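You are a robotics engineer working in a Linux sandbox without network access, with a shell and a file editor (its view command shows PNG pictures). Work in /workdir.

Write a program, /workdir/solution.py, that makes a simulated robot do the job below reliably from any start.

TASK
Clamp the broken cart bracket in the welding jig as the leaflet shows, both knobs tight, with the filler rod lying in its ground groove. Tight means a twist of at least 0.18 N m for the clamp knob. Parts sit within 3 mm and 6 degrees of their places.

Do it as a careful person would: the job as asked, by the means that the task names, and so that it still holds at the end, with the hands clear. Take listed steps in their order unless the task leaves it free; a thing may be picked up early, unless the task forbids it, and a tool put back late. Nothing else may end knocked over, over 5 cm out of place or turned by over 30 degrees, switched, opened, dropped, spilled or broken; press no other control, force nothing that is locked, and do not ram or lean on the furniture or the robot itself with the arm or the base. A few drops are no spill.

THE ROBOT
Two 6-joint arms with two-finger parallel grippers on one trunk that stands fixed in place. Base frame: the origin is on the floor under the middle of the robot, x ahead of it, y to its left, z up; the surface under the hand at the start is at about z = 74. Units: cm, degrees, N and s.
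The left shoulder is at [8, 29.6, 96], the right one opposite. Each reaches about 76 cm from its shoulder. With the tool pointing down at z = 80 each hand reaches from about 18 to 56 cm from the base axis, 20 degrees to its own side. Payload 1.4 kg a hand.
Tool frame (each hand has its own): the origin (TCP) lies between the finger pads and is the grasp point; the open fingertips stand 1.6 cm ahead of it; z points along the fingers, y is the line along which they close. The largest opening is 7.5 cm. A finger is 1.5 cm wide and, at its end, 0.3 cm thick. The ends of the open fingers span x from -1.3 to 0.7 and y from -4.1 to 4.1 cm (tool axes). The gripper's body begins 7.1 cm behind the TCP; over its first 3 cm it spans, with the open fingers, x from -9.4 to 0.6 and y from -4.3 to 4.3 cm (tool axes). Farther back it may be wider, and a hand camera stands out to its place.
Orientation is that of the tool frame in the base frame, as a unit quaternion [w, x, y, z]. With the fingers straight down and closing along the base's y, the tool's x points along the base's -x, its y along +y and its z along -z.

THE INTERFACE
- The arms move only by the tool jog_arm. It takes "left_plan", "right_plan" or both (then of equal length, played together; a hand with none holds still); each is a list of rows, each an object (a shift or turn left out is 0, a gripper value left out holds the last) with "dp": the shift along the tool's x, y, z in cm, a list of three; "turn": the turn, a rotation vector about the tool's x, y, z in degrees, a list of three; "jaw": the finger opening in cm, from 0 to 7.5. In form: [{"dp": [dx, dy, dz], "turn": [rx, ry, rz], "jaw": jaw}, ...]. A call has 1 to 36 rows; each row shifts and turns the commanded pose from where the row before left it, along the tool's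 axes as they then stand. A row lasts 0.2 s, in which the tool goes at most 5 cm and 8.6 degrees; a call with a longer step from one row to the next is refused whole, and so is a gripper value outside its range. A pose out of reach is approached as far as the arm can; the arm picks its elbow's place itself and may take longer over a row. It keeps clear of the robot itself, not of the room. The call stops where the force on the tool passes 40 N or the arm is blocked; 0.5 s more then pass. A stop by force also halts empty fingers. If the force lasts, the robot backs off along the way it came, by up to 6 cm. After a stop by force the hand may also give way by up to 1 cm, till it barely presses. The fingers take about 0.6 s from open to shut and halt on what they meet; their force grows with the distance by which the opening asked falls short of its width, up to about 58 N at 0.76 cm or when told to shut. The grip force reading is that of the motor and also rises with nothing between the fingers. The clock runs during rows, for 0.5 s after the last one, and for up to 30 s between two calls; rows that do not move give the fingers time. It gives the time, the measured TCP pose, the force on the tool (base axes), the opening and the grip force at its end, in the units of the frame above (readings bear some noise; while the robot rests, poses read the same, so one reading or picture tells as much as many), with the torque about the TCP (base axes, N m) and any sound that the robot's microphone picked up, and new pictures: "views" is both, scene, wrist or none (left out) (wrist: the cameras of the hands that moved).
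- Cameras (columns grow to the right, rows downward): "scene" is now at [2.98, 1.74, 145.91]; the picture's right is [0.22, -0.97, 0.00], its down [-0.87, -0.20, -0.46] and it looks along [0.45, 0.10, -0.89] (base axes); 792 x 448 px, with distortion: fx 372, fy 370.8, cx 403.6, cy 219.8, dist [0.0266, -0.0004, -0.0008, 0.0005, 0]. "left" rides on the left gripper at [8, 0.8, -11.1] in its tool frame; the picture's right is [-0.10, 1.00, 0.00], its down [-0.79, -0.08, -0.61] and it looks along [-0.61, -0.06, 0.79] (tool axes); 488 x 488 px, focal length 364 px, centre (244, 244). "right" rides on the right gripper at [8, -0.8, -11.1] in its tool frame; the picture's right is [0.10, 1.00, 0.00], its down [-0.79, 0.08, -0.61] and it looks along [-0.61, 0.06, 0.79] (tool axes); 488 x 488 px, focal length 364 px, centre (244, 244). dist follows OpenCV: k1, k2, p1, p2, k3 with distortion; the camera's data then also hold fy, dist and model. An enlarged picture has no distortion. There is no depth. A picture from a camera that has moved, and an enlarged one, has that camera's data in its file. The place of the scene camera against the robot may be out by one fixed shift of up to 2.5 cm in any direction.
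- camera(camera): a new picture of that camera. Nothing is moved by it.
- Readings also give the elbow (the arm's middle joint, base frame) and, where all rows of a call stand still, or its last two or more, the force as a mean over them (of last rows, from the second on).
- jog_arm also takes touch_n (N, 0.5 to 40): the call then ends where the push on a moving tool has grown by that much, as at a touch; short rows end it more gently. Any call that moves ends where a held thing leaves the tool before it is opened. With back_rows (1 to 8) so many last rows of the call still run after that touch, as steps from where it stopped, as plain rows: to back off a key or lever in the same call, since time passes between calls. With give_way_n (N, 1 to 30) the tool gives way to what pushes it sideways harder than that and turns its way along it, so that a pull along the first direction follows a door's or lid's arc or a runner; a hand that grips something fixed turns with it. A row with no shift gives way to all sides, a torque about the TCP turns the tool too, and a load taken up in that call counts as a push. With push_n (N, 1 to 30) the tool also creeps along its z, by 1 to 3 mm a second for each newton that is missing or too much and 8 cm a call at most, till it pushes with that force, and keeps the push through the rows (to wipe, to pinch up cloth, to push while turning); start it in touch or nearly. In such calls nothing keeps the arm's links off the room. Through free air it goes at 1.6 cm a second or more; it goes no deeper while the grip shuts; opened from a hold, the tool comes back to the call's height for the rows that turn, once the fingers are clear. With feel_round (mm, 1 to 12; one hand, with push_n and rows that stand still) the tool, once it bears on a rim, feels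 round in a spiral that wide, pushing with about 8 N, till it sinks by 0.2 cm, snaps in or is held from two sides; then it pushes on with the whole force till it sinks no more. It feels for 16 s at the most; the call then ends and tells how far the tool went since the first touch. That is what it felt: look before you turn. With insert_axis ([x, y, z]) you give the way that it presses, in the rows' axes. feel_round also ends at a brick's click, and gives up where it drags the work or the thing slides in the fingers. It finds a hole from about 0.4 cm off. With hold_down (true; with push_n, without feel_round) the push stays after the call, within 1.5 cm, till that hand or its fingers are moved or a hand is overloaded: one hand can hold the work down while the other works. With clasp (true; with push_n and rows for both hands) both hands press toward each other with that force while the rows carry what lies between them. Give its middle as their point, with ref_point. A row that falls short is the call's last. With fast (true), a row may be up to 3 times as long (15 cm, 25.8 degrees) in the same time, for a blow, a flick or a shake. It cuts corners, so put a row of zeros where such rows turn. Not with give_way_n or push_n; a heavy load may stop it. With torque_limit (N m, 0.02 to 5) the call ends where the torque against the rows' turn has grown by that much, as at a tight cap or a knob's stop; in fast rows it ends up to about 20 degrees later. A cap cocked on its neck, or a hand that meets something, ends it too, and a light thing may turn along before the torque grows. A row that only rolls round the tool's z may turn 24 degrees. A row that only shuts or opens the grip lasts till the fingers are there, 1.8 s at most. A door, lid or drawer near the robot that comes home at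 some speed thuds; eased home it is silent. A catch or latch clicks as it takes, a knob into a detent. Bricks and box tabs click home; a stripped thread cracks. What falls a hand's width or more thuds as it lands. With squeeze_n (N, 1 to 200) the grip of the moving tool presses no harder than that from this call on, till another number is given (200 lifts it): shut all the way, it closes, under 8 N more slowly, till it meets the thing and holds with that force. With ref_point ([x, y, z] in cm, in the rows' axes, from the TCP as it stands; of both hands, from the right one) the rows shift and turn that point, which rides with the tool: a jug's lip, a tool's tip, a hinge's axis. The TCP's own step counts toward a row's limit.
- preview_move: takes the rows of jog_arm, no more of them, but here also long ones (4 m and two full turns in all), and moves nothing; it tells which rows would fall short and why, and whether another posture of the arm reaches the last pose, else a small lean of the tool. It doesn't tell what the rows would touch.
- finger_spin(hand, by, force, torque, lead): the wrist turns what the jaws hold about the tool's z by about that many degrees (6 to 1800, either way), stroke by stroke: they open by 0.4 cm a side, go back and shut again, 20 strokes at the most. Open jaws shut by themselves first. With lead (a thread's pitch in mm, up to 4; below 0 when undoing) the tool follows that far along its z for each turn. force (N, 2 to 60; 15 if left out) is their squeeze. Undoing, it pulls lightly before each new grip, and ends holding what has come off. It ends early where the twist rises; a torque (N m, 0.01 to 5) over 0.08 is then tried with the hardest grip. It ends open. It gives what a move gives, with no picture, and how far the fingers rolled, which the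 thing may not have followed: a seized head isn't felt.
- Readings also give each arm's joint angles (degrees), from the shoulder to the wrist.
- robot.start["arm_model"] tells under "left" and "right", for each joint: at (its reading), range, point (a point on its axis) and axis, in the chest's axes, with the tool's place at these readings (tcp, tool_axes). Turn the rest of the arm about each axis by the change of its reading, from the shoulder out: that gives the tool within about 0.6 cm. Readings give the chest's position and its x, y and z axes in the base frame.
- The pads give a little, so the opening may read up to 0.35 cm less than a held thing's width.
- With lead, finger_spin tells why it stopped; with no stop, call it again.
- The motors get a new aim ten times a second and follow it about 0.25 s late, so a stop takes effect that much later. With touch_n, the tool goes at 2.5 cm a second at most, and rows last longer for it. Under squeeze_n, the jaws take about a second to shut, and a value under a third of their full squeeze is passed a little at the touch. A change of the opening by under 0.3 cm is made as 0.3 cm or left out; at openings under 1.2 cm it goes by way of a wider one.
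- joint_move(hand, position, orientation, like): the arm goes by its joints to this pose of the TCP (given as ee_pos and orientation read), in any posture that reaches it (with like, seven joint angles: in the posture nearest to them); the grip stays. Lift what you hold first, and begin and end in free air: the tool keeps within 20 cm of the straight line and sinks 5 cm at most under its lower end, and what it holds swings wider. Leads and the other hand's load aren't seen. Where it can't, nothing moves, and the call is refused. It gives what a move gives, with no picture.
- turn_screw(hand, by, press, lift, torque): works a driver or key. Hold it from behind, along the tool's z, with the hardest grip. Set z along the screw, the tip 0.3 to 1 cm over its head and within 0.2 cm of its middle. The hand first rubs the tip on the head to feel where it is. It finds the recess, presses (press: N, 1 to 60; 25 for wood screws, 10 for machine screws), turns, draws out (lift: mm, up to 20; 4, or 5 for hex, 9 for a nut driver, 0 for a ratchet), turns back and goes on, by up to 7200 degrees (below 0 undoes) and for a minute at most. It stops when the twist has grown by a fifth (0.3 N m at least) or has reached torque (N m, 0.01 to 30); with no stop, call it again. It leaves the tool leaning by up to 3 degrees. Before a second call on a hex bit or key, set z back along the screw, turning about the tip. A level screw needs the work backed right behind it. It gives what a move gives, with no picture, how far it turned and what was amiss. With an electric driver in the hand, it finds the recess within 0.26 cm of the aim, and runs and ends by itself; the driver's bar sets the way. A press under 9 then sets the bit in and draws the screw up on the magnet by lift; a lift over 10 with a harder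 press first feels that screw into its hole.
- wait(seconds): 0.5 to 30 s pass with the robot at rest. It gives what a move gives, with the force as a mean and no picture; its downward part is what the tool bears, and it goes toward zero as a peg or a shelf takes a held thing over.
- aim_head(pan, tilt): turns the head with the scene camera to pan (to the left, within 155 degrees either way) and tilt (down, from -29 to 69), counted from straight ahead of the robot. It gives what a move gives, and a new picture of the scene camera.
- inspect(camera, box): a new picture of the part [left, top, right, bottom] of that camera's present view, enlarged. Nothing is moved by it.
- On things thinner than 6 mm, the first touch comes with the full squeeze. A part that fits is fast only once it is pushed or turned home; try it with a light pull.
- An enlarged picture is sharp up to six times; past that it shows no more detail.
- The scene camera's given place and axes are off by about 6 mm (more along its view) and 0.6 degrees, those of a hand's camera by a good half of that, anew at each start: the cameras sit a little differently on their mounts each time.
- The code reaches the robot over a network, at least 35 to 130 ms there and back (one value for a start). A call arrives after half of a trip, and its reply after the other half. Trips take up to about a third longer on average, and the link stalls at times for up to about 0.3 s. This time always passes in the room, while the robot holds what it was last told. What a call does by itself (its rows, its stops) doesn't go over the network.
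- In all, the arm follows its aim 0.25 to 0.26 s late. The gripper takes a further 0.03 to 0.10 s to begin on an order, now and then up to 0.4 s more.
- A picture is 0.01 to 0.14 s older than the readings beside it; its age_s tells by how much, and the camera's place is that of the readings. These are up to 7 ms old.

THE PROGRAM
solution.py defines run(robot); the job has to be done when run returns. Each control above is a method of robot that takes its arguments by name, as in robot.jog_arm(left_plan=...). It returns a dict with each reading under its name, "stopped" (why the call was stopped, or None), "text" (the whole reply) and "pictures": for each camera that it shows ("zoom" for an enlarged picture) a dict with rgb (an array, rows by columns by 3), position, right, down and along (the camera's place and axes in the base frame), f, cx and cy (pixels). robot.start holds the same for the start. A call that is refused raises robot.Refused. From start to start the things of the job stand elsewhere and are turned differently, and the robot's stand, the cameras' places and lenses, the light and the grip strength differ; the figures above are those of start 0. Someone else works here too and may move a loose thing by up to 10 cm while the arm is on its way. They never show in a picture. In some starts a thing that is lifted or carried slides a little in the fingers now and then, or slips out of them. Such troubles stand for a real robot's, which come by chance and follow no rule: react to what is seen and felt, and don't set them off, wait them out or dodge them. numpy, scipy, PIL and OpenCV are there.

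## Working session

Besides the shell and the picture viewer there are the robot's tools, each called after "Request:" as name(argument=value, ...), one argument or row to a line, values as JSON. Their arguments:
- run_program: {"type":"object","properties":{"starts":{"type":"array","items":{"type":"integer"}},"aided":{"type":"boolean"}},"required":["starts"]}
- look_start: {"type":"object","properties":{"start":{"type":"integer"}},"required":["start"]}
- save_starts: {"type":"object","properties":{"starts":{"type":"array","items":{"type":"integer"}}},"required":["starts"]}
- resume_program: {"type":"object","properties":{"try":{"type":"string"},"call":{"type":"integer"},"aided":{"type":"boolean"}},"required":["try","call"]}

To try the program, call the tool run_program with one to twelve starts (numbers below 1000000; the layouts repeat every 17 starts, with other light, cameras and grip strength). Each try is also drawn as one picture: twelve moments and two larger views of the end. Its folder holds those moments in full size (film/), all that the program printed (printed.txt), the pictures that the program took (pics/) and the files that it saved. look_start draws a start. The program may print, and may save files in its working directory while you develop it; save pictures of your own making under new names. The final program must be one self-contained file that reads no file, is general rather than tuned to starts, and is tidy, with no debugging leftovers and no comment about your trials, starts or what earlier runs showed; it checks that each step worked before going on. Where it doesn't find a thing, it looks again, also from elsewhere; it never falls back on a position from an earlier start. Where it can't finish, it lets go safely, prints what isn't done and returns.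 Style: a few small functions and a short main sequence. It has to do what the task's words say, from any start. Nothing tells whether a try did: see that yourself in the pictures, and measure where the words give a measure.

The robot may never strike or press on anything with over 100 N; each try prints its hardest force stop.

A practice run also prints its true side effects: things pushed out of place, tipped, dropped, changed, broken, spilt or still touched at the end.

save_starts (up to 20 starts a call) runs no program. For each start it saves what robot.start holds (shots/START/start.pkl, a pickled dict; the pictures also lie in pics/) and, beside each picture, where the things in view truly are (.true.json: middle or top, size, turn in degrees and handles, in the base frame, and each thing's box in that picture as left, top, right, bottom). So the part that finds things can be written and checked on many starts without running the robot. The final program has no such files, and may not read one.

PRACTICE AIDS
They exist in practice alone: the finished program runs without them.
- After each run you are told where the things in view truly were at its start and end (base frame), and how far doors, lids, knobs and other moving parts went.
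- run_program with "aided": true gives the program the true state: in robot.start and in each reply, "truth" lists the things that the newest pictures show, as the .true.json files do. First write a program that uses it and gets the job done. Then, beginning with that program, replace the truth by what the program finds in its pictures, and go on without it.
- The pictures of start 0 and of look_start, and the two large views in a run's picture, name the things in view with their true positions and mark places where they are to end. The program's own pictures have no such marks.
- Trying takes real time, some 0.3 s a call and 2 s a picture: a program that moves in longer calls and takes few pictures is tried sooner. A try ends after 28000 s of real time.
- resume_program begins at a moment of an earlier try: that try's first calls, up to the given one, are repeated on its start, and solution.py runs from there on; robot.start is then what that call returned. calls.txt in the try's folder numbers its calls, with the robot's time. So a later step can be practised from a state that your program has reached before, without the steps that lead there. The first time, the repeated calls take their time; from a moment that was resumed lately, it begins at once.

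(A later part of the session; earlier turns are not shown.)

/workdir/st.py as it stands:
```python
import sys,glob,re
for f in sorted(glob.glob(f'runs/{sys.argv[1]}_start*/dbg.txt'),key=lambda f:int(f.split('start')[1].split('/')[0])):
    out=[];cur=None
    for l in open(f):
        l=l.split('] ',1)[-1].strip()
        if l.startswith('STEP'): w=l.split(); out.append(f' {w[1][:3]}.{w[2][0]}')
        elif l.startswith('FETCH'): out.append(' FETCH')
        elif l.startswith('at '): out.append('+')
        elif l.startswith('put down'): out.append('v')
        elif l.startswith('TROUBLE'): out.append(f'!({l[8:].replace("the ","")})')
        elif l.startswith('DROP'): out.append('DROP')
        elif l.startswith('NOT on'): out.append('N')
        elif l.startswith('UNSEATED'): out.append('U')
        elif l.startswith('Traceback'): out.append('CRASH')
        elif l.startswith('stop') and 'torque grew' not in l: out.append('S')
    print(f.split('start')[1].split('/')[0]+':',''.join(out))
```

Request:
run_program(
  starts=[0,1,2,3,6,7,8,9,10,11,13],
)

```text
start 0: the program ran to its end; ended at 1026 s after 651 calls; force stops 0; side effects: none; picture: runs/026_start0/film.png
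truly, at the start (base frame, cm): backing block middle [31.6, 0.7, 75.0], turned 177.0 degrees; heel bar middle [41.0, -15.5, 75.4], turned -175.0 degrees; locating pin middle [37.3, 23.4, 77.2], turned -73.0 degrees; locating pin middle [38.6, 19.2, 77.2], turned -73.0 degrees; round bracket half middle [57.0, 23.2, 75.0], turned 96.0 degrees; square bracket half middle [63.1, -30.6, 75.0], turned -112.0 degrees; clamp strap middle [37.5, 41.2, 74.5], turned 102.0 degrees; clamp strap middle [24.4, 6.3, 74.5], turned -57.0 degrees; filler rod middle [39.8, -21.3, 75.6], turned -73.0 degrees; clamp knob middle [37.0, -29.0, 75.1], turned 79.0 degrees; clamp knob middle [56.5, -7.3, 75.1], turned -80.0 degrees; drink holder middle [27.5, -48.8, 76.8], turned -90.0 degrees; console lid middle [36.5, -44.5, 75.2], turned -90.0 degrees; ball cup middle [44.5, -40.5, 75.1], turned -90.0 degrees; ball cup middle [44.5, -47.1, 75.1], turned -90.0 degrees; pin block middle [37.9, 21.3, 75.1], turned -73.0 degrees
truly, at the end (base frame, cm): backing block middle [42.4, 2.0, 75.4], turned -90.0 degrees; heel bar middle [48.3, 2.0, 77.0], turned -90.0 degrees; locating pin middle [42.5, -6.5, 77.1], turned -90.0 degrees; locating pin middle [42.5, 10.5, 77.1], turned -90.0 degrees; round bracket half middle [42.5, 7.4, 77.4], turned -90.0 degrees; square bracket half middle [42.6, -3.5, 77.4], turned -90.0 degrees; clamp strap middle [45.4, -2.2, 78.9], turned -90.0 degrees; clamp strap middle [45.3, 6.2, 78.9], turned -90.0 degrees; filler rod middle [42.3, 2.0, 78.3], turned -90.0 degrees; clamp knob middle [45.8, -2.2, 80.5], turned 4.0 degrees; clamp knob middle [45.6, 6.1, 80.5], turned -136.0 degrees; drink holder middle [27.5, -48.8, 76.8], turned -90.0 degrees;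 pin block middle [37.9, 21.3, 75.1], turned -73.0 degrees; console lid middle [36.5, -44.5, 75.2], turned -90.0 degrees; rod rest middle [39.8, -21.3, 74.8], turned -73.0 degrees; ball cup middle [44.5, -40.5, 75.1], turned -90.0 degrees
Done.

start 1: the program ran to its end; ended at 969 s after 618 calls; force stops 0; side effects: none; picture: runs/026_start1/film.png
truly, at the start (base frame, cm): backing block middle [34.5, 41.8, 75.0], turned -57.0 degrees; heel bar middle [52.0, -17.2, 75.4], turned -43.0 degrees; locating pin middle [56.5, 28.5, 77.2], turned -111.0 degrees; locating pin middle [54.9, 24.4, 77.2], turned -111.0 degrees; round bracket half middle [32.9, 23.3, 75.0], turned 16.0 degrees; square bracket half middle [59.5, 2.6, 75.0], turned -96.0 degrees; clamp strap middle [59.5, 39.5, 74.5], turned -69.0 degrees; clamp strap middle [47.7, 44.7, 74.5], turned -135.0 degrees; filler rod middle [36.2, -10.2, 75.6], turned -77.0 degrees; clamp knob middle [30.1, 10.0, 75.1], turned 69.0 degrees; clamp knob middle [40.2, -18.6, 75.1], turned -177.0 degrees; rod rest middle [36.2, -10.2, 74.8], turned -77.0 degrees; pin block middle [55.7, 26.4, 75.1], turned -111.0 degrees
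truly, at the end (base frame, cm): backing block middle [47.5, 7.0, 75.4], turned -90.0 degrees; heel bar middle [53.3, 7.0, 77.0], turned -90.0 degrees; locating pin middle [47.5, 15.5, 77.1], turned 90.0 degrees; locating pin middle [47.5, -1.5, 77.1], turned 90.0 degrees; round bracket half middle [47.6, 12.4, 77.4], turned -90.0 degrees; square bracket half middle [47.5, 1.6, 77.4], turned -90.0 degrees; clamp strap middle [50.4, 11.2, 78.9], turned -91.0 degrees; clamp strap middle [50.4, 2.8, 78.9], turned -89.0 degrees; filler rod middle [36.2, -10.2, 75.6], turned -77.0 degrees; clamp knob middle [50.8, 11.1, 80.5], turned -63.0 degrees; clamp knob middle [50.7, 2.9, 80.8], turned 82.0 degrees; drink holder middle [32.5, -43.8, 76.8], turned -90.0 degrees; console lid middle [41.5, -39.5, 75.2], turned -90.0 degrees; stem cap middle [31.5, -55.5, 74.7], turned -90.0 degrees; rod rest middle [36.2, -10.2, 74.8], turned -77.0 degrees; ball cup middle [49.5, -35.5, 75.1], turned -90.0 degrees
Not done (row 2 steps farther than a row can; nothing moved): knob, rod

start 2: the program ran to its end; ended at 1096 s after 718 calls; force stops 0; side effects: none; picture: runs/026_start2/film.png
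truly, at the start (base frame, cm): backing block middle [31.5, 19.5, 75.0], turned 156.0 degrees; heel bar middle [31.5, -31.7, 75.4], turned 99.0 degrees; locating pin middle [54.7, 28.1, 77.2], turned -105.0 degrees; locating pin middle [53.6, 23.9, 77.2], turned -105.0 degrees; round bracket half middle [33.5, 5.9, 75.0], turned -162.0 degrees; square bracket half middle [59.1, -25.6, 75.0], turned -135.0 degrees; clamp strap middle [36.7, 34.3, 74.5], turned 101.0 degrees; clamp strap middle [73.3, 22.4, 74.5], turned -75.0 degrees; filler rod middle [36.8, -13.9, 75.6], turned -93.0 degrees; clamp knob middle [41.6, -20.1, 75.1], turned -123.0 degrees; clamp knob middle [30.7, -4.6, 75.1], turned -19.0 degrees; rod rest middle [36.8, -13.9, 74.8], turned -93.0 degrees; pin block middle [54.1, 26.0, 75.1], turned -105.0 degrees
truly, at the end (base frame, cm): backing block middle [47.5, -3.0, 75.4], turned -90.0 degrees; heel bar middle [53.3, -3.0, 77.0], turned -90.0 degrees; locating pin middle [47.5, -11.5, 77.1], turned 89.0 degrees; locating pin middle [47.5, 5.5, 77.1], turned 90.0 degrees; round bracket half middle [47.6, 2.4, 77.4], turned -90.0 degrees; square bracket half middle [47.6, -8.5, 77.4], turned -90.0 degrees; clamp strap middle [50.4, 1.1, 78.9], turned -90.0 degrees; clamp strap middle [50.3, -7.2, 78.9], turned -90.0 degrees; filler rod middle [47.5, -3.0, 78.3], turned -90.0 degrees; clamp knob middle [50.6, 1.2, 80.5], turned 143.0 degrees; clamp knob middle [50.6, -7.3, 80.5], turned -147.0 degrees; drink holder middle [32.5, -53.8, 76.8], turned -90.0 degrees; rod rest middle [36.8, -13.9, 74.8], turned -93.0 degrees; console lid middle [41.5, -49.5, 75.2], turned -90.0 degrees
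Done.

start 3: the program ran to its end; ended at 506 s after 388 calls; force stops 0; side effects: none; picture: runs/026_start3/film.png
truly, at the start (base frame, cm): backing block middle [28.0, 4.4, 75.0], turned -136.0 degrees; heel bar middle [56.5, -40.3, 75.4], turned 148.0 degrees; locating pin middle [52.2, 13.6, 77.2], turned -98.0 degrees; locating pin middle [51.6, 9.2, 77.2], turned -98.0 degrees; round bracket half middle [43.4, 25.3, 75.0], turned 110.0 degrees; square bracket half middle [41.1, -31.0, 75.0], turned -55.0 degrees; clamp strap middle [31.8, 26.8, 74.5], turned -150.0 degrees; clamp strap middle [35.5, 2.0, 74.5], turned -175.0 degrees; filler rod middle [30.4, -16.0, 75.6], turned -84.0 degrees; clamp knob middle [53.7, -4.7, 75.1], turned 156.0 degrees; clamp knob middle [21.1, -20.9, 75.1], turned 58.0 degrees; rod rest middle [30.4, -16.0, 74.8], turned -84.0 degrees; pin block middle [51.9, 11.4, 75.1], turned -98.0 degrees
truly, at the end (base frame, cm): backing block middle [42.5, -8.0, 75.4], turned 90.0 degrees; heel bar middle [48.3, -8.0, 77.0], turned -90.0 degrees; locating pin middle [42.5, -16.5, 77.1], turned 90.0 degrees; locating pin middle [42.5, 0.5, 77.1], turned 90.0 degrees; round bracket half middle [42.4, -2.6, 77.4], turned -91.0 degrees; square bracket half middle [42.4, -13.4, 77.4], turned -90.0 degrees; clamp strap middle [45.4, -3.8, 78.9], turned -90.0 degrees; clamp strap middle [35.5, 2.0, 74.5], turned -175.0 degrees; filler rod middle [30.4, -16.0, 75.6], turned -84.0 degrees; clamp knob middle [53.7, -4.7, 75.1], turned 156.0 degrees; clamp knob middle [21.1, -20.9, 75.1], turned 58.0 degrees; rod rest middle [30.4, -16.0, 74.8], turned -84.0 degrees; drink holder middle [27.5, -58.8, 76.8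], turned -90.0 degrees; console lid middle [36.5, -54.5, 75.2], turned -90.0 degrees; ball cup middle [44.5, -50.5, 75.1], turned -90.0 degrees
Not done (the strap is out of reach): strap, knob, knob, rod

start 6: the program ran to its end; ended at 1100 s after 683 calls; force stops 0; side effects: none; picture: runs/026_start6/film.png
truly, at the start (base frame, cm): backing block middle [39.9, 23.0, 75.0], turned -91.0 degrees; heel bar middle [55.5, -23.6, 75.4], turned 105.0 degrees; locating pin middle [51.7, 16.1, 77.2], turned -104.0 degrees; locating pin middle [50.6, 11.8, 77.2], turned -104.0 degrees; round bracket half middle [52.1, 38.1, 75.0], turned -153.0 degrees; square bracket half middle [45.1, -40.6, 75.0], turned 52.0 degrees; clamp strap middle [55.5, 1.6, 74.5], turned 85.0 degrees; clamp strap middle [32.2, 7.4, 74.5], turned 5.0 degrees; filler rod middle [29.1, -24.7, 75.6], turned -126.0 degrees; clamp knob middle [27.7, -2.8, 75.1], turned -72.0 degrees; clamp knob middle [55.7, -6.6, 75.1], turned 178.0 degrees; drink holder middle [27.5, -58.8, 76.8], turned -90.0 degrees; console lid middle [36.5, -54.5, 75.2], turned -90.0 degrees; ball cup middle [44.5, -50.5, 75.1], turned -90.0 degrees; rod rest middle [29.1, -24.7, 74.8], turned -126.0 degrees; pin block middle [51.2, 14.0, 75.1], turned -104.0 degrees
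truly, at the end (base frame, cm): backing block middle [42.5, -8.1, 75.4], turned -90.0 degrees; heel bar middle [48.3, -8.0, 77.0], turned -90.0 degrees; locating pin middle [42.5, -16.4, 77.1], turned 90.0 degrees; locating pin middle [42.5, 0.5, 77.1], turned 90.0 degrees; round bracket half middle [42.5, -2.6, 77.4], turned -90.0 degrees; square bracket half middle [42.5, -13.4, 77.4], turned -90.0 degrees; clamp strap middle [45.3, -12.2, 78.9], turned -91.0 degrees; clamp strap middle [45.4, -3.8, 78.9], turned -91.0 degrees; filler rod middle [42.4, -7.9, 78.3], turned -90.0 degrees; clamp knob middle [45.6, -3.8, 80.5], turned 152.0 degrees; clamp knob middle [45.7, -12.1, 80.5], turned 75.0 degrees; rod rest middle [29.1, -24.7, 74.8], turned -126.0 degrees; drink holder middle [27.5, -58.8, 76.8], turned -90.0 degrees; console lid middle [36.5, -54.5, 75.2], turned -90.0 degrees; ball cup middle [44.5, -50.5, 75.1], turned -90.0 degrees
Done.

start 7: the program ran to its end; ended at 1048 s after 682 calls; force stops 0; side effects: none; picture: runs/026_start7/film.png
truly, at the start (base frame, cm): backing block middle [39.3, 11.4, 75.0], turned 173.0 degrees; heel bar middle [50.5, -29.6, 75.4], turned 6.0 degrees; locating pin middle [56.1, 29.2, 77.2], turned -91.0 degrees; round bracket half middle [45.9, 24.3, 75.0], turned -77.0 degrees; square bracket half middle [62.0, -28.0, 75.0], turned -95.0 degrees; clamp strap middle [34.4, 21.3, 74.5], turned -85.0 degrees; clamp strap middle [36.0, -6.4, 74.5], turned 53.0 degrees; filler rod middle [38.4, -15.8, 75.6], turned -113.0 degrees; clamp knob middle [32.0, 7.0, 75.1], turned -83.0 degrees; clamp knob middle [30.0, -13.4, 75.1], turned -164.0 degrees; rod rest middle [38.3, -15.8,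 74.8], turned -113.0 degrees; pin block middle [56.1, 31.4, 75.1], turned -91.0 degrees
truly, at the end (base frame, cm): backing block middle [47.5, -3.0, 75.4], turned -90.0 degrees; heel bar middle [53.3, -3.0, 77.0], turned 90.0 degrees; locating pin middle [47.5, -11.5, 77.1], turned -50.0 degrees; locating pin middle [47.5, 5.5, 77.1], turned 90.0 degrees; round bracket half middle [47.5, 2.5, 77.4], turned -90.0 degrees; square bracket half middle [47.6, -8.5, 77.4], turned -90.0 degrees; clamp strap middle [50.4, 1.2, 78.9], turned -91.0 degrees; clamp strap middle [50.4, -7.2, 78.9], turned -90.0 degrees; filler rod middle [47.4, -3.0, 78.2], turned -91.0 degrees; clamp knob middle [50.6, -7.1, 80.5], turned 144.0 degrees; clamp knob middle [50.7, 1.3, 80.5], turned 69.0 degrees; drink holder middle [32.5, -53.8, 76.8], turned -90.0 degrees; rod rest middle [38.3, -15.8, 74.8], turned -113.0 degrees; console lid middle [41.5, -49.5, 75.2], turned -90.0 degrees; ball cup middle [49.5, -45.5, 75.1], turned -90.0 degrees
Done.

start 8: the program ran to its end; ended at 1119 s after 700 calls; force stops 0; side effects: none; picture: runs/026_start8/film.png
truly, at the start (base frame, cm): backing block middle [60.4, 22.3, 75.0], turned 121.0 degrees; heel bar middle [63.8, -17.6, 75.4], turned -94.0 degrees; locating pin middle [53.4, 35.9, 77.2], turned -90.0 degrees; locating pin middle [53.4, 31.5, 77.2], turned -90.0 degrees; round bracket half middle [40.8, 30.0, 75.0], turned 165.0 degrees; square bracket half middle [61.7, -2.9, 75.0], turned -62.0 degrees; clamp strap middle [31.6, 44.6, 74.5], turned 85.0 degrees; filler rod middle [37.1, -18.0, 75.6], turned -52.0 degrees; clamp knob middle [62.9, -33.2, 75.1], turned -101.0 degrees; clamp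 knob middle [47.6, -19.6, 75.1], turned -123.0 degrees; drink holder middle [32.5, -48.8, 76.8], turned -90.0 degrees; console lid middle [41.5, -44.5, 75.2], turned -90.0 degrees; ball cup middle [49.5, -40.5, 75.1], turned -90.0 degrees; ball cup middle [49.5, -47.1, 75.1], turned -90.0 degrees; stem cap middle [31.5, -60.5, 74.7], turned -90.0 degrees; rod rest middle [37.1, -18.0, 74.8], turned -52.0 degrees
truly, at the end (base frame, cm): backing block middle [47.5, 2.0, 75.4], turned 90.0 degrees; heel bar middle [53.3, 2.0, 77.0], turned 90.0 degrees; locating pin middle [47.5, 10.5, 77.1], turned -90.0 degrees; locating pin middle [47.5, -6.5, 77.1], turned -90.0 degrees; round bracket half middle [47.4, 7.4, 77.4], turned -91.0 degrees; square bracket half middle [47.6, -3.5, 77.4], turned -91.0 degrees; clamp strap middle [50.4, 6.1, 78.9], turned -90.0 degrees; clamp strap middle [50.4, -2.2, 78.9], turned -90.0 degrees; filler rod middle [47.5, 2.0, 78.2], turned 90.0 degrees; clamp knob middle [50.6, -2.1, 80.5], turned 125.0 degrees; clamp knob middle [50.6, 6.3, 80.5], turned 141.0 degrees; drink holder middle [32.5, -48.8, 76.8], turned -90.0 degrees; rod rest middle [37.1, -18.0, 74.8], turned -52.0 degrees; console lid middle [41.5, -44.5, 75.2], turned -90.0 degrees; ball cup middle [49.5, -40.5, 75.1], turned -90.0 degrees; stem cap middle [31.5, -60.5, 74.7], turned -90.0 degrees
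Done.

start 9: the program ran to its end; ended at 965 s after 642 calls; force stops 0; side effects: none; picture: runs/026_start9/film.png
truly, at the start (base frame, cm): backing block middle [54.7, -2.6, 75.0], turned 31.0 degrees; heel bar middle [52.5, -41.4, 75.4], turned -21.0 degrees; locating pin middle [42.8, 17.4, 77.2], turned -66.0 degrees; locating pin middle [44.6, 13.4, 77.2], turned -66.0 degrees; round bracket half middle [33.6, 24.2, 75.0], turned -3.0 degrees; square bracket half middle [28.9, -36.1, 75.0], turned 160.0 degrees; clamp strap middle [64.3, 17.1, 74.5], turned -14.0 degrees; clamp strap middle [28.9, 13.4, 74.5], turned -153.0 degrees; filler rod middle [40.3, -32.9, 75.6], turned -59.0 degrees; clamp knob middle [26.2, -15.9, 75.1], turned 27.0 degrees; clamp knob middle [45.4, -26.2, 75.1], turned -98.0 degrees; pin block middle [43.7, 15.4, 75.1], turned -66.0 degrees; rod rest middle [40.3, -32.9, 74.8], turned -59.0 degrees
truly, at the end (base frame, cm): backing block middle [42.5, -8.0, 75.4], turned 90.0 degrees; heel bar middle [48.3, -8.1, 77.0], turned 90.0 degrees; locating pin middle [42.5, 0.5, 77.1], turned -90.0 degrees; locating pin middle [42.5, -16.5, 77.1], turned -89.0 degrees; round bracket half middle [42.4, -2.6, 77.4], turned -91.0 degrees; square bracket half middle [42.6, -13.5, 77.4], turned -90.0 degrees; clamp strap middle [45.4, -12.2, 78.9], turned -90.0 degrees; clamp strap middle [45.4, -3.8, 78.9], turned -90.0 degrees; filler rod middle [42.4, -8.0, 78.3], turned -90.0 degrees; clamp knob middle [45.8, -3.9, 80.5], turned -59.0 degrees; clamp knob middle [45.6, -12.2, 80.5], turned 147.0 degrees; rod rest middle [40.3, -32.9, 74.8], turned -59.0 degrees; drink holder middle [27.5, -58.8,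 76.8], turned -90.0 degrees; pin block middle [43.5, 15.5, 75.1], turned -67.0 degrees; console lid middle [36.5, -54.5, 75.2], turned -90.0 degrees; ball cup middle [44.5, -50.5, 75.1], turned -90.0 degrees
Done.

start 10: the program ran to its end; ended at 1046 s after 694 calls; force stops 0; side effects: none; picture: runs/026_start10/film.png
truly, at the start (base frame, cm): backing block middle [31.6, 8.5, 75.0], turned 62.0 degrees; heel bar middle [68.2, -35.8, 75.4], turned 81.0 degrees; locating pin middle [55.8, 24.7, 77.2], turned -103.0 degrees; locating pin middle [54.8, 20.5, 77.2], turned -103.0 degrees; round bracket half middle [32.9, 24.5, 75.0], turned 105.0 degrees; square bracket half middle [53.7, -29.7, 75.0], turned 59.0 degrees; clamp strap middle [44.8, 41.3, 74.5], turned -96.0 degrees; clamp strap middle [53.7, 14.6, 74.5], turned -84.0 degrees; filler rod middle [35.3, -15.5, 75.6], turned -68.0 degrees; clamp knob middle [35.8, -7.6, 75.1], turned 141.0 degrees; clamp knob middle [42.8, -33.2, 75.1], turned -99.0 degrees; rod rest middle [35.3, -15.5, 74.8], turned -68.0 degrees; pin block middle [55.3, 22.6, 75.1], turned -103.0 degrees; ball cup middle [49.5, -45.5, 75.1], turned -90.0 degrees
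truly, at the end (base frame, cm): backing block middle [47.4, -3.1, 75.4], turned -90.0 degrees; heel bar middle [53.3, -3.0, 77.0], turned -90.0 degrees; locating pin middle [47.5, 5.5, 77.1], turned 90.0 degrees; locating pin middle [47.5, -11.5, 77.1], turned 90.0 degrees; round bracket half middle [47.6, 2.5, 77.4], turned -90.0 degrees; square bracket half middle [47.6, -8.5, 77.4], turned -90.0 degrees; clamp strap middle [50.4, 1.2, 78.9], turned -91.0 degrees; clamp strap middle [50.4, -7.2, 78.9], turned -91.0 degrees; filler rod middle [47.6, -3.0, 78.2], turned -90.0 degrees; clamp knob middle [50.8, 1.2, 80.5], turned 7.0 degrees; clamp knob middle [50.6, -7.2, 80.5], turned 148.0 degrees; drink holder middle [32.5, -53.8, 76.8], turned -90.0 degrees; rod rest middle [35.3, -15.5, 74.8], turned -68.0 degrees; console lid middle [41.5, -49.5, 75.2], turned -90.0 degrees; ball cup middle [49.5, -45.5, 75.1], turned -90.0 degrees
Done.

start 11: the program ran to its end; ended at 982 s after 607 calls; force stops 0; side effects: none; picture: runs/026_start11/film.png
truly, at the start (base frame, cm): backing block middle [56.1, 3.5, 75.0], turned 56.0 degrees; heel bar middle [27.4, 9.0, 75.4], turned 59.0 degrees; locating pin middle [57.3, 38.2, 77.2], turned -113.0 degrees; round bracket half middle [31.6, 32.8, 75.0], turned -129.0 degrees; square bracket half middle [30.0, -25.2, 75.0], turned -112.0 degrees; clamp strap middle [35.0, 12.7, 74.5], turned 9.0 degrees; clamp strap middle [47.0, 25.8, 74.5], turned -53.0 degrees; filler rod middle [34.7, -9.5, 75.6], turned -64.0 degrees; clamp knob middle [24.8, -15.5, 75.1], turned -101.0 degrees; clamp knob middle [53.0, -19.9, 75.1], turned -7.0 degrees; rod rest middle [34.7, -9.5, 74.8], turned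 -64.0 degrees; pin block middle [58.1, 40.2, 75.1], turned -113.0 degrees; ball cup middle [44.5, -35.5, 75.1], turned -90.0 degrees; console lid middle [36.5, -39.5, 75.2], turned -90.0 degrees; drink holder middle [27.5, -43.8, 76.8], turned -90.0 degrees
truly, at the end (base frame, cm): backing block middle [42.5, 7.0, 75.4], turned 90.0 degrees; heel bar middle [48.3, 7.0, 77.0], turned 90.0 degrees; locating pin middle [42.5, 15.4, 77.1], turned 90.0 degrees; locating pin middle [42.5, -1.5, 77.1], turned 91.0 degrees; round bracket half middle [42.5, 12.4, 77.4], turned -90.0 degrees; square bracket half middle [42.4, 1.5, 77.4], turned -90.0 degrees; clamp strap middle [45.4, 2.7, 78.9], turned -90.0 degrees; clamp strap middle [45.4, 11.2, 78.9], turned -90.0 degrees; filler rod middle [42.7, 7.0, 78.3], turned -90.0 degrees; clamp knob middle [45.6, 11.2, 80.5], turned 151.0 degrees; clamp knob middle [45.6, 2.7, 80.5], turned -137.0 degrees; drink holder middle [27.5, -43.8, 76.8], turned -90.0 degrees; console lid middle [36.5, -39.5, 75.2], turned -90.0 degrees; ball cup middle [44.5, -35.5, 75.1], turned -90.0 degrees; stem cap middle [26.5, -55.5, 74.7], turned -90.0 degrees; ball cup middle [44.5, -42.1, 75.1], turned -90.0 degrees
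Done.

start 13: the program ran to its end; ended at 1170 s after 797 calls; force stops 0; side effects: none; picture: runs/026_start13/film.png
truly, at the start (base frame, cm): backing block middle [36.0, 11.5, 75.0], turned -6.0 degrees; heel bar middle [55.7, -26.8, 75.4], turned 36.0 degrees; locating pin middle [64.2, 24.6, 77.2], turned -91.0 degrees; locating pin middle [64.1, 20.2, 77.2], turned -91.0 degrees; round bracket half middle [52.8, 35.6, 75.0], turned 85.0 degrees; square bracket half middle [41.9, -22.7, 75.0], turned 15.0 degrees; clamp strap middle [46.4, 23.4, 74.5], turned 26.0 degrees; clamp strap middle [37.3, 21.3, 74.5], turned -59.0 degrees; filler rod middle [42.3, -12.5, 75.6], turned -54.0 degrees; clamp knob middle [75.7, -21.7, 75.1], turned 129.0 degrees; clamp knob middle [39.7, 2.4, 75.1], turned -84.0 degrees; drink holder middle [37.5, -48.8, 76.8], turned -90.0 degrees; console lid middle [46.5, -44.5, 75.2], turned -90.0 degrees; stem cap middle [36.5, -60.5, 74.7], turned -90.0 degrees; ball cup middle [54.5, -40.5, 75.1], turned -90.0 degrees; ball cup middle [54.5, -47.1, 75.1], turned -90.0 degrees
truly, at the end (base frame, cm): backing block middle [52.5, 2.0, 75.4], turned 90.0 degrees; heel bar middle [39.9, 28.8, 80.0], turned 120.0 degrees; locating pin middle [52.5, -6.5, 77.1], turned -91.0 degrees; locating pin middle [52.5, 10.5, 77.1], turned -91.0 degrees; round bracket half middle [52.8, 35.6, 75.0], turned 85.0 degrees; square bracket half middle [41.9, -22.7, 75.0], turned 15.0 degrees; clamp strap middle [46.4, 23.4, 74.5], turned 26.0 degrees; clamp strap middle [37.3, 21.3, 74.5], turned -59.0 degrees; filler rod middle [42.3, -12.5, 75.6], turned -54.0 degrees; clamp knob middle [75.7, -21.7, 75.1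], turned 129.0 degrees; clamp knob middle [41.2, 3.8, 75.1], turned -71.0 degrees; drink holder middle [37.5, -48.8, 76.8], turned -90.0 degrees; console lid middle [46.5, -44.5, 75.2], turned -90.0 degrees; rod rest middle [42.3, -12.5, 74.8], turned -54.0 degrees
Not done (the heel does not get into its place): heel, round, square, strap, strap, knob, knob, rod
```

```bash
cd /workdir; python3 st.py 026; grep -n "STEP\|TROUBLE\|DROP\|examined\|SEATED\|put down\|found heel" runs/026_start13/dbg.txt | cut -c1-230 | sed -n 7,60p; tail -12 runs/026_start1/dbg.txt | cut -c1-220
```

```text
0:  blo.l+ pin.l+ pin.l+ hee.r+ rou.l+ squ.rv squ.r+ str.l+ str.lv str.r+ kno.r+ kno.r+ rod.r+
1:  blo.l+ pin.l+ pin.l+ hee.l+ rou.l+ squ.rv squ.r!(square is not where it was) squ.r+ str.l+ str.lv str.l+ kno.l++ kno.l+S!(in clearing left arm did not get to where it should)
2:  blo.r+++!(block does not go in)v blo.l+ pin.l+ pin.l+ hee.r+ rou.l+ squ.r+ str.l!(strap is not where it was) str.lv str.r+ str.l+ kno.r+ kno.r+ rod.r+
3:  blo.r+ pin.lv pin.r+ pin.l+ hee.r+ rou.l+ squ.r+ str.l+!(strap is out of reach)!(strap is out of reach)!(strap is out of reach)!(strap is out of reach)
6:  blo.l+ pin.l+ pin.l+ hee.r!(heel is not where it was) hee.rv hee.r+ rou.lv rou.l+ squ.r+ str.r+ str.lv str.r+ kno.r+ kno.r+ rod.r+
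7:  blo.l+ pin.lv pin.r+ pin.l+ hee.r+ rou.l+ squ.rv squ.r+ str.l+ str.r+ kno.r!(knob is not where it was) kno.r+ kno.r+ rod.r+
8:  blo.l+ pin.l+ pin.l+ hee.rv hee.l+ rou.l+ squ.l+ str.lv str.l+ str.lv str.r+ kno.r+ kno.rv kno.r+ rod.r+
9:  blo.l++ pin.r+ pin.l+ hee.r+ rou.l+ squ.r+ str.l+ str.lv str.r+ kno.r+ kno.r+ rod.r+
10:  blo.r++ pin.lv pin.r+ pin.l+ hee.rv hee.r+ rou.l+ squ.r+ str.l+ str.l+ kno.r+ kno.r+ rod.r+
11:  blo.l+ pin.l+ pin.l+ hee.l+ rou.l+ squ.r+ str.l+ str.r+ kno.r+ kno.r+ rod.r+
13:  blo.l+ pin.l+ pin.l+ hee.rv hee.l++!(left arm did not get to where it should)v hee.l+++!(heel does not go in)v hee.l!(left arm did not get to where it should)v hee.lv hee.lv hee.lv hee.l+!(left arm did not get to where it should)v hee.rv hee.rv hee.rv hee.lv hee.lv hee.lv
86:[165 396s] SEATED pin 0.79 [ 0.38 -0.03  0.21  0.03  0.05  0.12] d035 d036 d037
87:[171 408s] STEP heel right 9.94 [ 56.7  -26.45  76.94  36.36  20.    -0.  ] [ 36.49 -29.55  76.93 -60.    20.     0.  ] twist 0.00 [-0.    0.52  2.93] 3.38
93:[182 425s]    put down 0.84 [-0.63 -0.05  0.3  -0.03  0.03  0.04] d040
98:[198 446s] STEP heel left 7.81 [ 34.04 -25.63  76.69 -59.88  50.    -0.  ] [ 59.37   8.43  78.33 -89.4   50.    -0.  ] twist 0.00 [-0.    5.44  2.68] 3.38
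140:[253 509s] TROUBLE the left arm did not get to where it should
144:[259 516s]    put down 0.67 [ 0.87 -0.28 -0.89 -0.03 -0.01  0.07] d047
152:[283 593s]    examined heel [55.98 24.75 75.  ] 0.78 [56.87 26.28 80.03] [-0.01  1.    0.  ] 0.02 25 d048 d049 d050
153:[287 639s] STEP heel left 6.74 [55.47 23.75 85.23 60.99 50.    0.  ] [ 59.37   8.22  78.54  90.6  -40.    -0.  ] twist 0.00 [-0.    5.23  2.89] 3.38
207:[358 746s] TROUBLE the heel does not go in
209:[365 752s]    put down 0.89 [-0.34  0.52  0.19  0.01 -0.03  0.07] d059
214:[382 772s] STEP heel left 8.04 [  37.7     9.05   76.96 -120.52  -35.     -0.  ] [ 59.37   8.    78.6   90.6  -35.     0.  ] twist 0.00 [ 0.   -5.01  2.95] 3.38
223:[394 786s] TROUBLE the left arm did not get to where it should
225:[399 790s]    put down 0.92 [ 0.25 -0.96  0.2  -0.   -0.03 -0.15] d062
230:[416 815s] STEP heel left 9.86 [  37.01   10.41   76.94 -119.88   15.     -0.  ] [40.29 35.38 76.93 60.   15.    0.  ] twist 0.00 [-0.    0.43  2.93] 3.38
236:[428 832s]    put down 0.82 [ 0.37 -0.1  -0.31  0.05 -0.02 -0.07] d065
240:[444 849s] STEP heel left 9.78 [40.39 35.36 76.94 60.1  20.   -0.  ] [40.24 35.3  76.93 60.   20.    0.  ] twist 0.00 [-0.    0.52  2.93] 3.38
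246:[455 862s]    put down 0.82 [ 0.05 -0.1   0.25  0.15 -0.   -0.11] d068
251:[472 878s] STEP heel left 9.78 [40.36 35.34 76.94 59.8  20.   -0.  ] [40.24 35.3  76.93 60.   20.    0.  ] twist 0.00 [-0.    0.52  2.93] 3.38
257:[483 888s]    put down 0.84 [-0.06  0.27  0.19 -0.01 -0.01 -0.1 ] d071
261:[498 903s] STEP heel left 9.78 [37.97 31.19 76.69 60.05 50.   -0.  ] [ 59.37   8.43  78.33 -89.4   50.    -0.  ] twist 0.00 [-0.    5.44  2.68] 3.38
287:[535 940s] TROUBLE the left arm did not get to where it should
290:[541 947s]    put down 0.74 [ 0.74 -0.19 -0.97 -0.02  0.01  0.05] d076
298:[565 983s]    examined heel [42.83  9.58 75.  ] 0.81 [41.92  9.13 80.22] [ 0.    1.   -0.01] 0.21 21 d077 d078 d079
299:[567 1007s] STEP heel right 9.51 [42.83  9.67 80.8  31.01 45.    0.  ] [38.25 -5.08 80.8  90.   45.    0.  ] twist 0.00 [0.   0.8  1.07] 3.38
305:[579 1021s]    put down 0.88 [-0.68 -0.2   0.29 -0.01 -0.01 -0.14] d082
313:[602 1060s]    examined heel [38.4  -4.79 75.  ] 0.81 [38.36 -2.45 80.61] [-0.01  1.   -0.  ] 0.60 21 d083 d084 d085
314:[604 1085s] STEP heel right 8.96 [38.39 -5.08 80.95 90.6  30.   -0.  ] [ 48.68 -14.39  80.95 -30.    30.     0.  ] twist 0.00 [-0.    0.95  2.63] 3.38
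320:[615 1100s]    put down 0.78 [-0.08 -1.07 -0.23 -0.12 -0.02 -0.07] d088
328:[638 1134s]    examined heel [ 49.73 -14.77  75.  ] 0.91 [ 48.78 -14.16  80.35] [-0.  1. -0.] 0.34 21 d089 d090 d091
329:[640 1156s] STEP heel right 9.46 [ 49.95 -14.83  82.97 -29.8   25.     0.  ] [38.25 -4.8  82.97 90.   25.    0.  ] twist 0.00 [-0.    2.97  1.35] 3.38
335:[651 1170s]    put down 0.81 [-0.6  -1.26  0.2   0.07  0.01 -0.02] d094
343:[674 1200s]    examined heel [38.2  -5.11 75.  ] 0.31 [40.65 -0.84 75.17] [ 1.   -0.06 -0.02] -2.26 21 d095 d096 d097
347:[685 1223s]    examined heel [44.5 -6.5 75. ] 0.58 [47.61 -1.48 75.71] [ 1.   -0.01  0.  ] -0.76 21 d098 d099 d100
349:[688 1231s]    examined heel [ 49.5 -62.   75. ] 0.57 [ 43.34 -60.31  74.25] [ 1.   -0.01 -0.03] -0.63 7 d101
351:[691 1236s]    examined heel [ 53.25 -66.    75.  ] 0.42 [ 50.21 -68.65  75.25] [ 1.   -0.01  0.05] 0.44 7 d102
355:[702 1256s]    examined heel [39.    3.75 75.  ] 0.84 [35.67  3.16 75.01] [ 1.  0. -0.] 0.19 20 d103 d104 d105
356:[704 1272s] STEP heel left 17.06 [ 37.32  -0.21  75.78 -85.78  20.    -0.  ] [41.24 16.02 75.78 60.   20.    0.  ] twist 0.00 [0.99 3.48 1.4 ] 4.60
362:[716 1291s]    put down 0.88 [ 0.13  0.76  0.23  0.06  0.01 -0.05] d108
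371:[739 1321s]    examined heel [39.5 12.9 75. ] 0.83 [38.2  13.59 75.08] [ 1.   -0.01 -0.01] 0.25 13 d109 d110 d111
372:[741 1337s] STEP heel left 13.01 [  37.23    9.15   75.84 -120.13  -25.      0.  ] [54.84 24.73 84.33 30.   65.    0.  ] twist 0.00 [1.05 4.33 1.4 ] 4.60
378:[754 1357s]    put down 0.69 [-0.13  0.32  0.09  0.31 -0.01  0.06] d114
385:[776 1384s]    examined heel [55.4  25.38 75.  ] 0.86 [55.37 26.57 80.07] [-0.01  1.   -0.  ] 0.05 21 d115 d116 d117
386:[778 1402s] STEP heel left 10.81 [55.53 25.05 84.97 29.02 25.    0.  ] [ 40.2   30.27  84.97 -60.    25.     0.  ] twist 0.00 [-0.6   4.97  1.4 ] 4.60
392:[789 1418s]    put down 0.93 [-0.08  0.45  0.06 -0.03  0.    0.04] d120
[606 1125s]       swing -60 -66 False [ 3.9 -3.4 -0.9] [ 0.57  0.61 -0.02] 3.30
[608 1127s]    short ['left hand out of reach, approached as far as the arm can: row 3 (row 3: joint 4 at its end (1 is at the shoulder); short by 1.1 cm and 0.0 degrees)'] [ 0.9   2.55  1.18 -0.53  0.09  2.78]
[608 1128s]    travel left [ 22.  32. 107. -25.  36.   0.] hits 0 3 cruise 107.00
[609 1128s]    travel left [ 22.  32. 107. -25.  36.   0.] hits 0 5 cruise 107.00
[610 1128s]    travel left [ 22.  32. 107. -25.  36.   0.] hits 0 5 cruise 107.00
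[611 1128s]    travel left [ 22.  32. 107. -25.  36.   0.] hits 0 5 cruise 107.00
[613 1130s]    stop jog_arm stopped in row 3 (left hand): the held thing left the tool; the commanded pose is now the measured one
[613 1130s]    short ['left hand out of reach, approached as far as the arm can: row 2 (row 2: joint 4 at its end (1 is at the shoulder); short by 1.1 cm and 0.0 degrees)', 'stopped in row 3 (left hand): the held thing l
[613 1130s] TROUBLE in clearing the left arm did not get to where it should
[615 1131s]    short ['left hand out of reach, approached as far as the arm can: row 3 (row 3: joint 4 at its end (1 is at the shoulder); short by 1.1 cm and 0.0 degrees)'] [ 0.04  0.34 -0.07  0.15 -0.04  2.74]
[615 1131s]    travel left [ 22.  32. 107. -25.  36.   0.] hits 0 3 cruise 107.00
[617 1134s] spent {'camera': (114, 84), 'jog_arm': (333, 553), 'aim_head': (1, 2), 'inspect': (94, 80), 'preview_move': (75, 36)}
```

```bash
cd /workdir && sed -n 98,143p runs/026_start13/dbg.txt | cut -c1-200; echo; sed -n 153,222p runs/026_start13/dbg.txt | cut -c1-170 | grep -v travel | awk 'NR<22 || /sink|at |short|TROUBLE/'
```

```text
[198 446s] STEP heel left 7.81 [ 34.04 -25.63  76.69 -59.88  50.    -0.  ] [ 59.37   8.43  78.33 -89.4   50.    -0.  ] twist 0.00 [-0.    5.44  2.68] 3.38
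[198 446s]    travel left [ 34.04 -25.63  81.29 -59.88  50.    -0.  ] hits 0 3 cruise 81.30
[201 451s]    locate heel 0.90 [-0.38 -0.    0.21 -0.02  0.16  0.57] d041
[203 452s]    locate heel 0.85 [-0.24  0.03  0.29  0.3   0.13 -0.03] d042
[205 454s]    gripped 1.55 1.58 1.58 [-0.19 -0.19 -0.06 -0.07 -0.12 -0.03] [-0.2  0.6  1.1]
[206 456s]    travel left [ 59.37   8.44  85.06 -89.4   49.81   0.  ] hits 0 3 cruise 85.86
[210 463s]    measure 0.79 slid [-1.28  0.45  1.49 -0.04 -0.01  0.05] hand [ 0.2   0.19  0.06  0.32  0.12 -0.11] d043 d044
[210 463s]       miss [-0.47  2.06 -0.79 -0.5  -0.18 -1.91] 0.57
[212 466s]       miss [-0.02  0.53  0.03 -0.07  0.05 -0.15] 0.09
[214 468s]       miss [-0.07 -0.06  0.14  0.03  0.06  0.05] 0.08
[216 470s]       miss [-0.06 -0.05  0.15  0.03  0.07  0.04] 0.08
[218 472s]       miss [-0.22 -0.68  0.25  0.27  0.01  0.37] 0.28
[220 473s]       miss [ 0.18  0.29  0.13  0.    0.12 -0.03] 0.13
[222 475s]       miss [ 0.2   0.35  0.08 -0.08  0.13 -0.18] 0.15
[224 478s]       miss [ 0.11 -0.13 -0.13 -0.   -0.01 -0.08] 0.02
[225 479s]       sink 1.18 [ 0.   -0.    0.    0.03 -0.06 -1.1 ] [-2.1  0.4 -0.8] [ 0.08 -0.01  0.  ]
[226 480s]       at [-0.16  0.15  0.16  0.05 -0.01 -0.63]
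[227 481s]       sink 0.54 [-0.    0.21  0.08 -0.04  0.02 -0.63] [ 0.4  0.  -0.8] [ 0.07 -0.03 -0.05]
[228 482s]       sink 0.54 [ 0.   -0.22 -0.07 -0.03 -0.08 -0.64] [ 0.1  0.2 -1.1] [ 0.09 -0.01 -0.02]
[229 483s]       sink 0.54 [-0.    0.15 -0.07 -0.01  0.01 -0.56] [ 1.4  0.3 -1.2] [ 0.07 -0.01  0.02]
[230 484s]       sink 0.54 [-0.18  0.25  0.16 -0.05 -0.05 -0.31] [-3.4  0.8 -0.1] [ 0.06 -0.09  0.09]
[231 485s]       sink 0.54 [-0.66  0.15 -0.24 -0.04 -0.08 -0.32] [1.  0.6 2.5] [-0.01 -0.11  0.08]
[232 487s]       sink 0.54 [-0.07  0.07 -0.03 -0.01 -0.03 -0.13] [-4.7  2.8  4.7] [-0.03 -0.35  0.05]
[233 488s]       sink -0.44 [-0.11 -0.04  0.12 -0.01 -0.01  0.08] [-4.7  1.7  1.6] [-0.02 -0.35  0.12]
[234 489s]       down [-1.2   0.11  0.31 -0.05 -0.08  1.36]
[234 489s]    travel left [ 59.47   8.53  85.01 -87.06  50.22  -3.07] hits 0 3 cruise 85.80
[238 494s]    measure 0.81 slid [-0.3   0.03 -0.13 -0.    0.03 -0.01] hand [ 0.14  0.19  0.17  0.29  0.16 -0.17] d045 d046
[238 494s]       miss [-1.1   0.42 -0.5  -0.3  -0.31 -1.34] 0.46
[240 497s]       miss [-0.27 -0.26  0.02 -0.01 -0.04  0.2 ] 0.05
[241 498s]       sink 0.90 [-0.    0.   -0.   -0.01  0.01 -1.03] [ 2.4 -0.6 -1.7] [0.11 0.01 0.01]
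[242 499s]       at [ 0.26  0.24 -0.02  0.02  0.04 -0.78]
[243 500s]       sink 0.52 [-0.11  0.11  0.04 -0.04 -0.07 -0.39] [ 1.7 -1.1 -1.6] [0.07 0.02 0.02]
[244 501s]       sink 0.52 [-0.18  0.04  0.08  0.    0.02 -0.33] [ 2.2 -0.2 -0.4] [ 0.06 -0.03  0.13]
[245 502s]       sink 0.52 [ 0.   -0.    0.   -0.05 -0.06 -0.47] [-2.6  0.8 -0.2] [ 0.04 -0.04  0.06]
[246 504s]       sink 0.52 [-0.18  0.18  0.01 -0.03 -0.04 -0.38] [ 0.7 -0.8 -0.1] [0.07 0.01 0.11]
[247 505s]       sink 0.52 [-0.18  0.25  0.16 -0.05 -0.03 -0.43] [0.6 1.2 1.3] [0.06 0.   0.15]
[248 506s]       sink -0.38 [ 0.26 -0.04  0.1   0.04  0.12  0.12] [-3.1  0.3 -1.7] [ 0.09 -0.01  0.11]
[249 507s]       down [-0.19  0.72  0.4  -0.01  0.03  1.76]
[249 508s]    travel left [ 59.47   8.53  85.   -87.26  50.26  -3.22] hits 0 3 cruise 85.78
[250 508s]    travel left [ 59.47   8.53  85.   -87.26  50.26  -3.22] hits 0 5 cruise 85.79
[251 508s]    travel left [ 59.47   8.53  85.   -87.26  50.26  -3.22] hits 0 5 cruise 85.79
[252 509s]    travel left [ 59.47   8.53  85.   -87.26  50.26  -3.22] hits 0 5 cruise 85.79
[253 509s] TROUBLE the left arm did not get to where it should
[254 510s]    travel left [  55.27   24.2    87.54 -118.22  -39.71   -0.44] hits 0 3 cruise 93.70
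[255 510s]    travel left [  55.27   24.2    87.54 -118.22  -39.71   -0.44] hits 0 5 cruise 93.58
[256 511s]    travel left [  55.27   24.2    87.54 -118.22  -39.71   -0.44] hits 0 5 cruise 90.22

[287 639s] STEP heel left 6.74 [55.47 23.75 85.23 60.99 50.    0.  ] [ 59.37   8.22  78.54  90.6  -40.    -0.  ] twist 0.00 [-0.    5.23  2.89] 3.38
[290 644s]    locate heel 0.85 [ 0.16  0.35  0.27 -0.29 -0.08  0.17] d051
[292 646s]    locate heel 0.87 [-0.23  0.11 -0.23 -0.05 -0.17  0.03] d052
[294 648s]    gripped 1.55 1.58 1.58 [ 0.2   0.25  0.25  0.06 -0.04 -0.05] [ 1.  -0.6  1.5]
[301 663s]    measure 0.85 slid [ 1.69 -0.54  0.36 -0.42 -0.07  0.13] hand [0.49 0.04 0.23 0.42 0.09 0.02] d053 d054
[301 663s]       miss [-2.17  1.83 -1.49 -0.57 -0.61 -1.6 ] 0.92
[303 666s]       miss [-0.1   0.22 -0.12 -0.2  -0.01  0.01] 0.21
[305 670s]       miss [-0.24 -0.21 -0.12 -0.03 -0.03  0.35] 0.05
[307 673s]       miss [-0.24 -0.15 -0.1   0.02 -0.04  0.25] 0.05
[309 676s]       miss [-0.02  0.33  0.21 -0.11  0.03 -0.17] 0.12
[311 679s]       miss [ 0.05 -0.07  0.16  0.15  0.02  0.25] 0.16
[313 682s]       miss [ 0.18  0.4   0.14 -0.09  0.06 -0.23] 0.11
[315 685s]       miss [ 0.08 -0.05  0.07 -0.04  0.04 -0.23] 0.06
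[316 687s]       sink 1.33 [-0.15  0.06  0.16 -0.01 -0.01 -1.22] [ 1.3 -0.8 -0.7] [ 0.04 -0.01  0.04]
[317 688s]       at [-0.17  0.18  0.03  0.04  0.01 -0.58]
[318 690s]       sink 0.55 [ 0.    0.3  -0.12 -0.01 -0.02 -0.53] [0.1 1.2 0.3] [0.06 0.02 0.08]
[319 691s]       sink 0.55 [-0.07  0.13  0.13 -0.05 -0.05 -0.5 ] [0.1 0.9 0.9] [ 0.07 -0.03  0.16]
[320 692s]       sink 0.55 [ 0.    0.21  0.09 -0.04 -0.02 -0.51] [-0.1  0.3 -0.3] [0.04 0.02 0.05]
[321 693s]       sink 0.55 [-0.62  0.41 -0.06 -0.01 -0.01 -0.23] [-4.2  2.2  1.9] [ 0.02 -0.1   0.34]
[322 694s]       sink 0.55 [-0.61  0.17  0.21 -0.04 -0.01 -0.21] [-2.5  3.9  5.8] [ 0.18 -0.16  0.32]
[323 695s]       sink -0.54 [-0.   -0.21 -0.09  0.03  0.02  0.12] [-1.7  2.1  2.1] [ 0.06 -0.17  0.34]
[331 710s]       sink 1.08 [-0.44  0.29  0.07  0.04 -0.01 -0.88] [-2.4  1.9  0.4] [ 0.08  0.01 -0.02]
[332 712s]       at [ 0.03  0.42  0.04  0.08  0.   -0.39]
[333 714s]       sink 0.57 [-0.33  0.18  0.02 -0.06 -0.01 -0.39] [-1.5  0.5  0.6] [ 0.06 -0.01 -0.01]
[334 715s]       sink 0.57 [ 0.08  0.28  0.06  0.    0.01 -0.66] [-1.9  1.9 -0.2] [ 0.01 -0.05  0.22]
[335 716s]       sink 0.57 [ 0.    0.21  0.09 -0.03 -0.02 -0.58] [-3.2  2.1  1.6] [ 0.03 -0.05  0.3 ]
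[336 717s]       sink 0.57 [-0.54  0.24  0.18  0.    0.01 -0.25] [-0.8  3.5  2.5] [ 0.05 -0.06  0.22]
[337 718s]       sink 0.57 [-0.59  0.08 -0.02 -0.05  0.   -0.22] [-3.5  4.3  6.4] [ 0.13 -0.16  0.32]
[338 719s]       sink -0.56 [ 0.07 -0.13 -0.13  0.03 -0.01  0.1 ] [-3.5  2.8  1.1] [-0.03 -0.18  0.48]
[350 739s]       sink 1.26 [-0.41 -0.1  -0.04 -0.01 -0.19 -0.86] [3.7 0.6 1.2] [ 0.12  0.02 -0.01]
[351 740s]       at [-0.59 -0.1  -0.04  0.08 -0.03 -0.31]
[352 741s]       sink 0.58 [-0.26  0.26 -0.01 -0.01  0.04 -0.55] [-2.5  0.5 -0.7] [0.06 0.01 0.  ]
[353 742s]       sink 0.58 [ 0.05  0.31  0.14  0.    0.03 -0.6 ] [-0.8  0.2 -0.3] [0.05 0.05 0.08]
[354 743s]       sink 0.58 [-0.25  0.31  0.14 -0.04 -0.   -0.49] [-0.8 -0.1  0.2] [0.03 0.   0.13]
[355 743s]       sink 0.58 [-0.59  0.43  0.01 -0.02 -0.04 -0.32] [-4.3  1.7  1.7] [-0.03 -0.02  0.21]
[356 744s]       sink 0.58 [-0.62  0.11  0.06 -0.02  0.02 -0.18] [-2.3  2.8  5.3] [ 0.19 -0.14  0.32]
[357 745s]       sink -0.57 [ 0.07 -0.13 -0.12  0.02  0.    0.11] [-3.9  1.3  2.7] [ 0.11 -0.17  0.38]
[358 746s] TROUBLE the heel does not go in
[367 754s]       sink 0.38 [-0.38  0.24  0.12 -0.04 -0.13 -0.18] [-1.3  0.   0. ] [ 0.   -0.03  0.02]
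[368 755s]       sink 0.38 [-0.44  0.34  0.1  -0.05 -0.11 -0.14] [-1.9  0.   1.4] [-0.01  0.03 -0.02]
[369 756s]       sink -0.23 [ 0.04  0.02  0.09 -0.1   0.03  0.03] [ 0.4 -0.6 -0.7] [ 0.08 -0.07  0.01]
```

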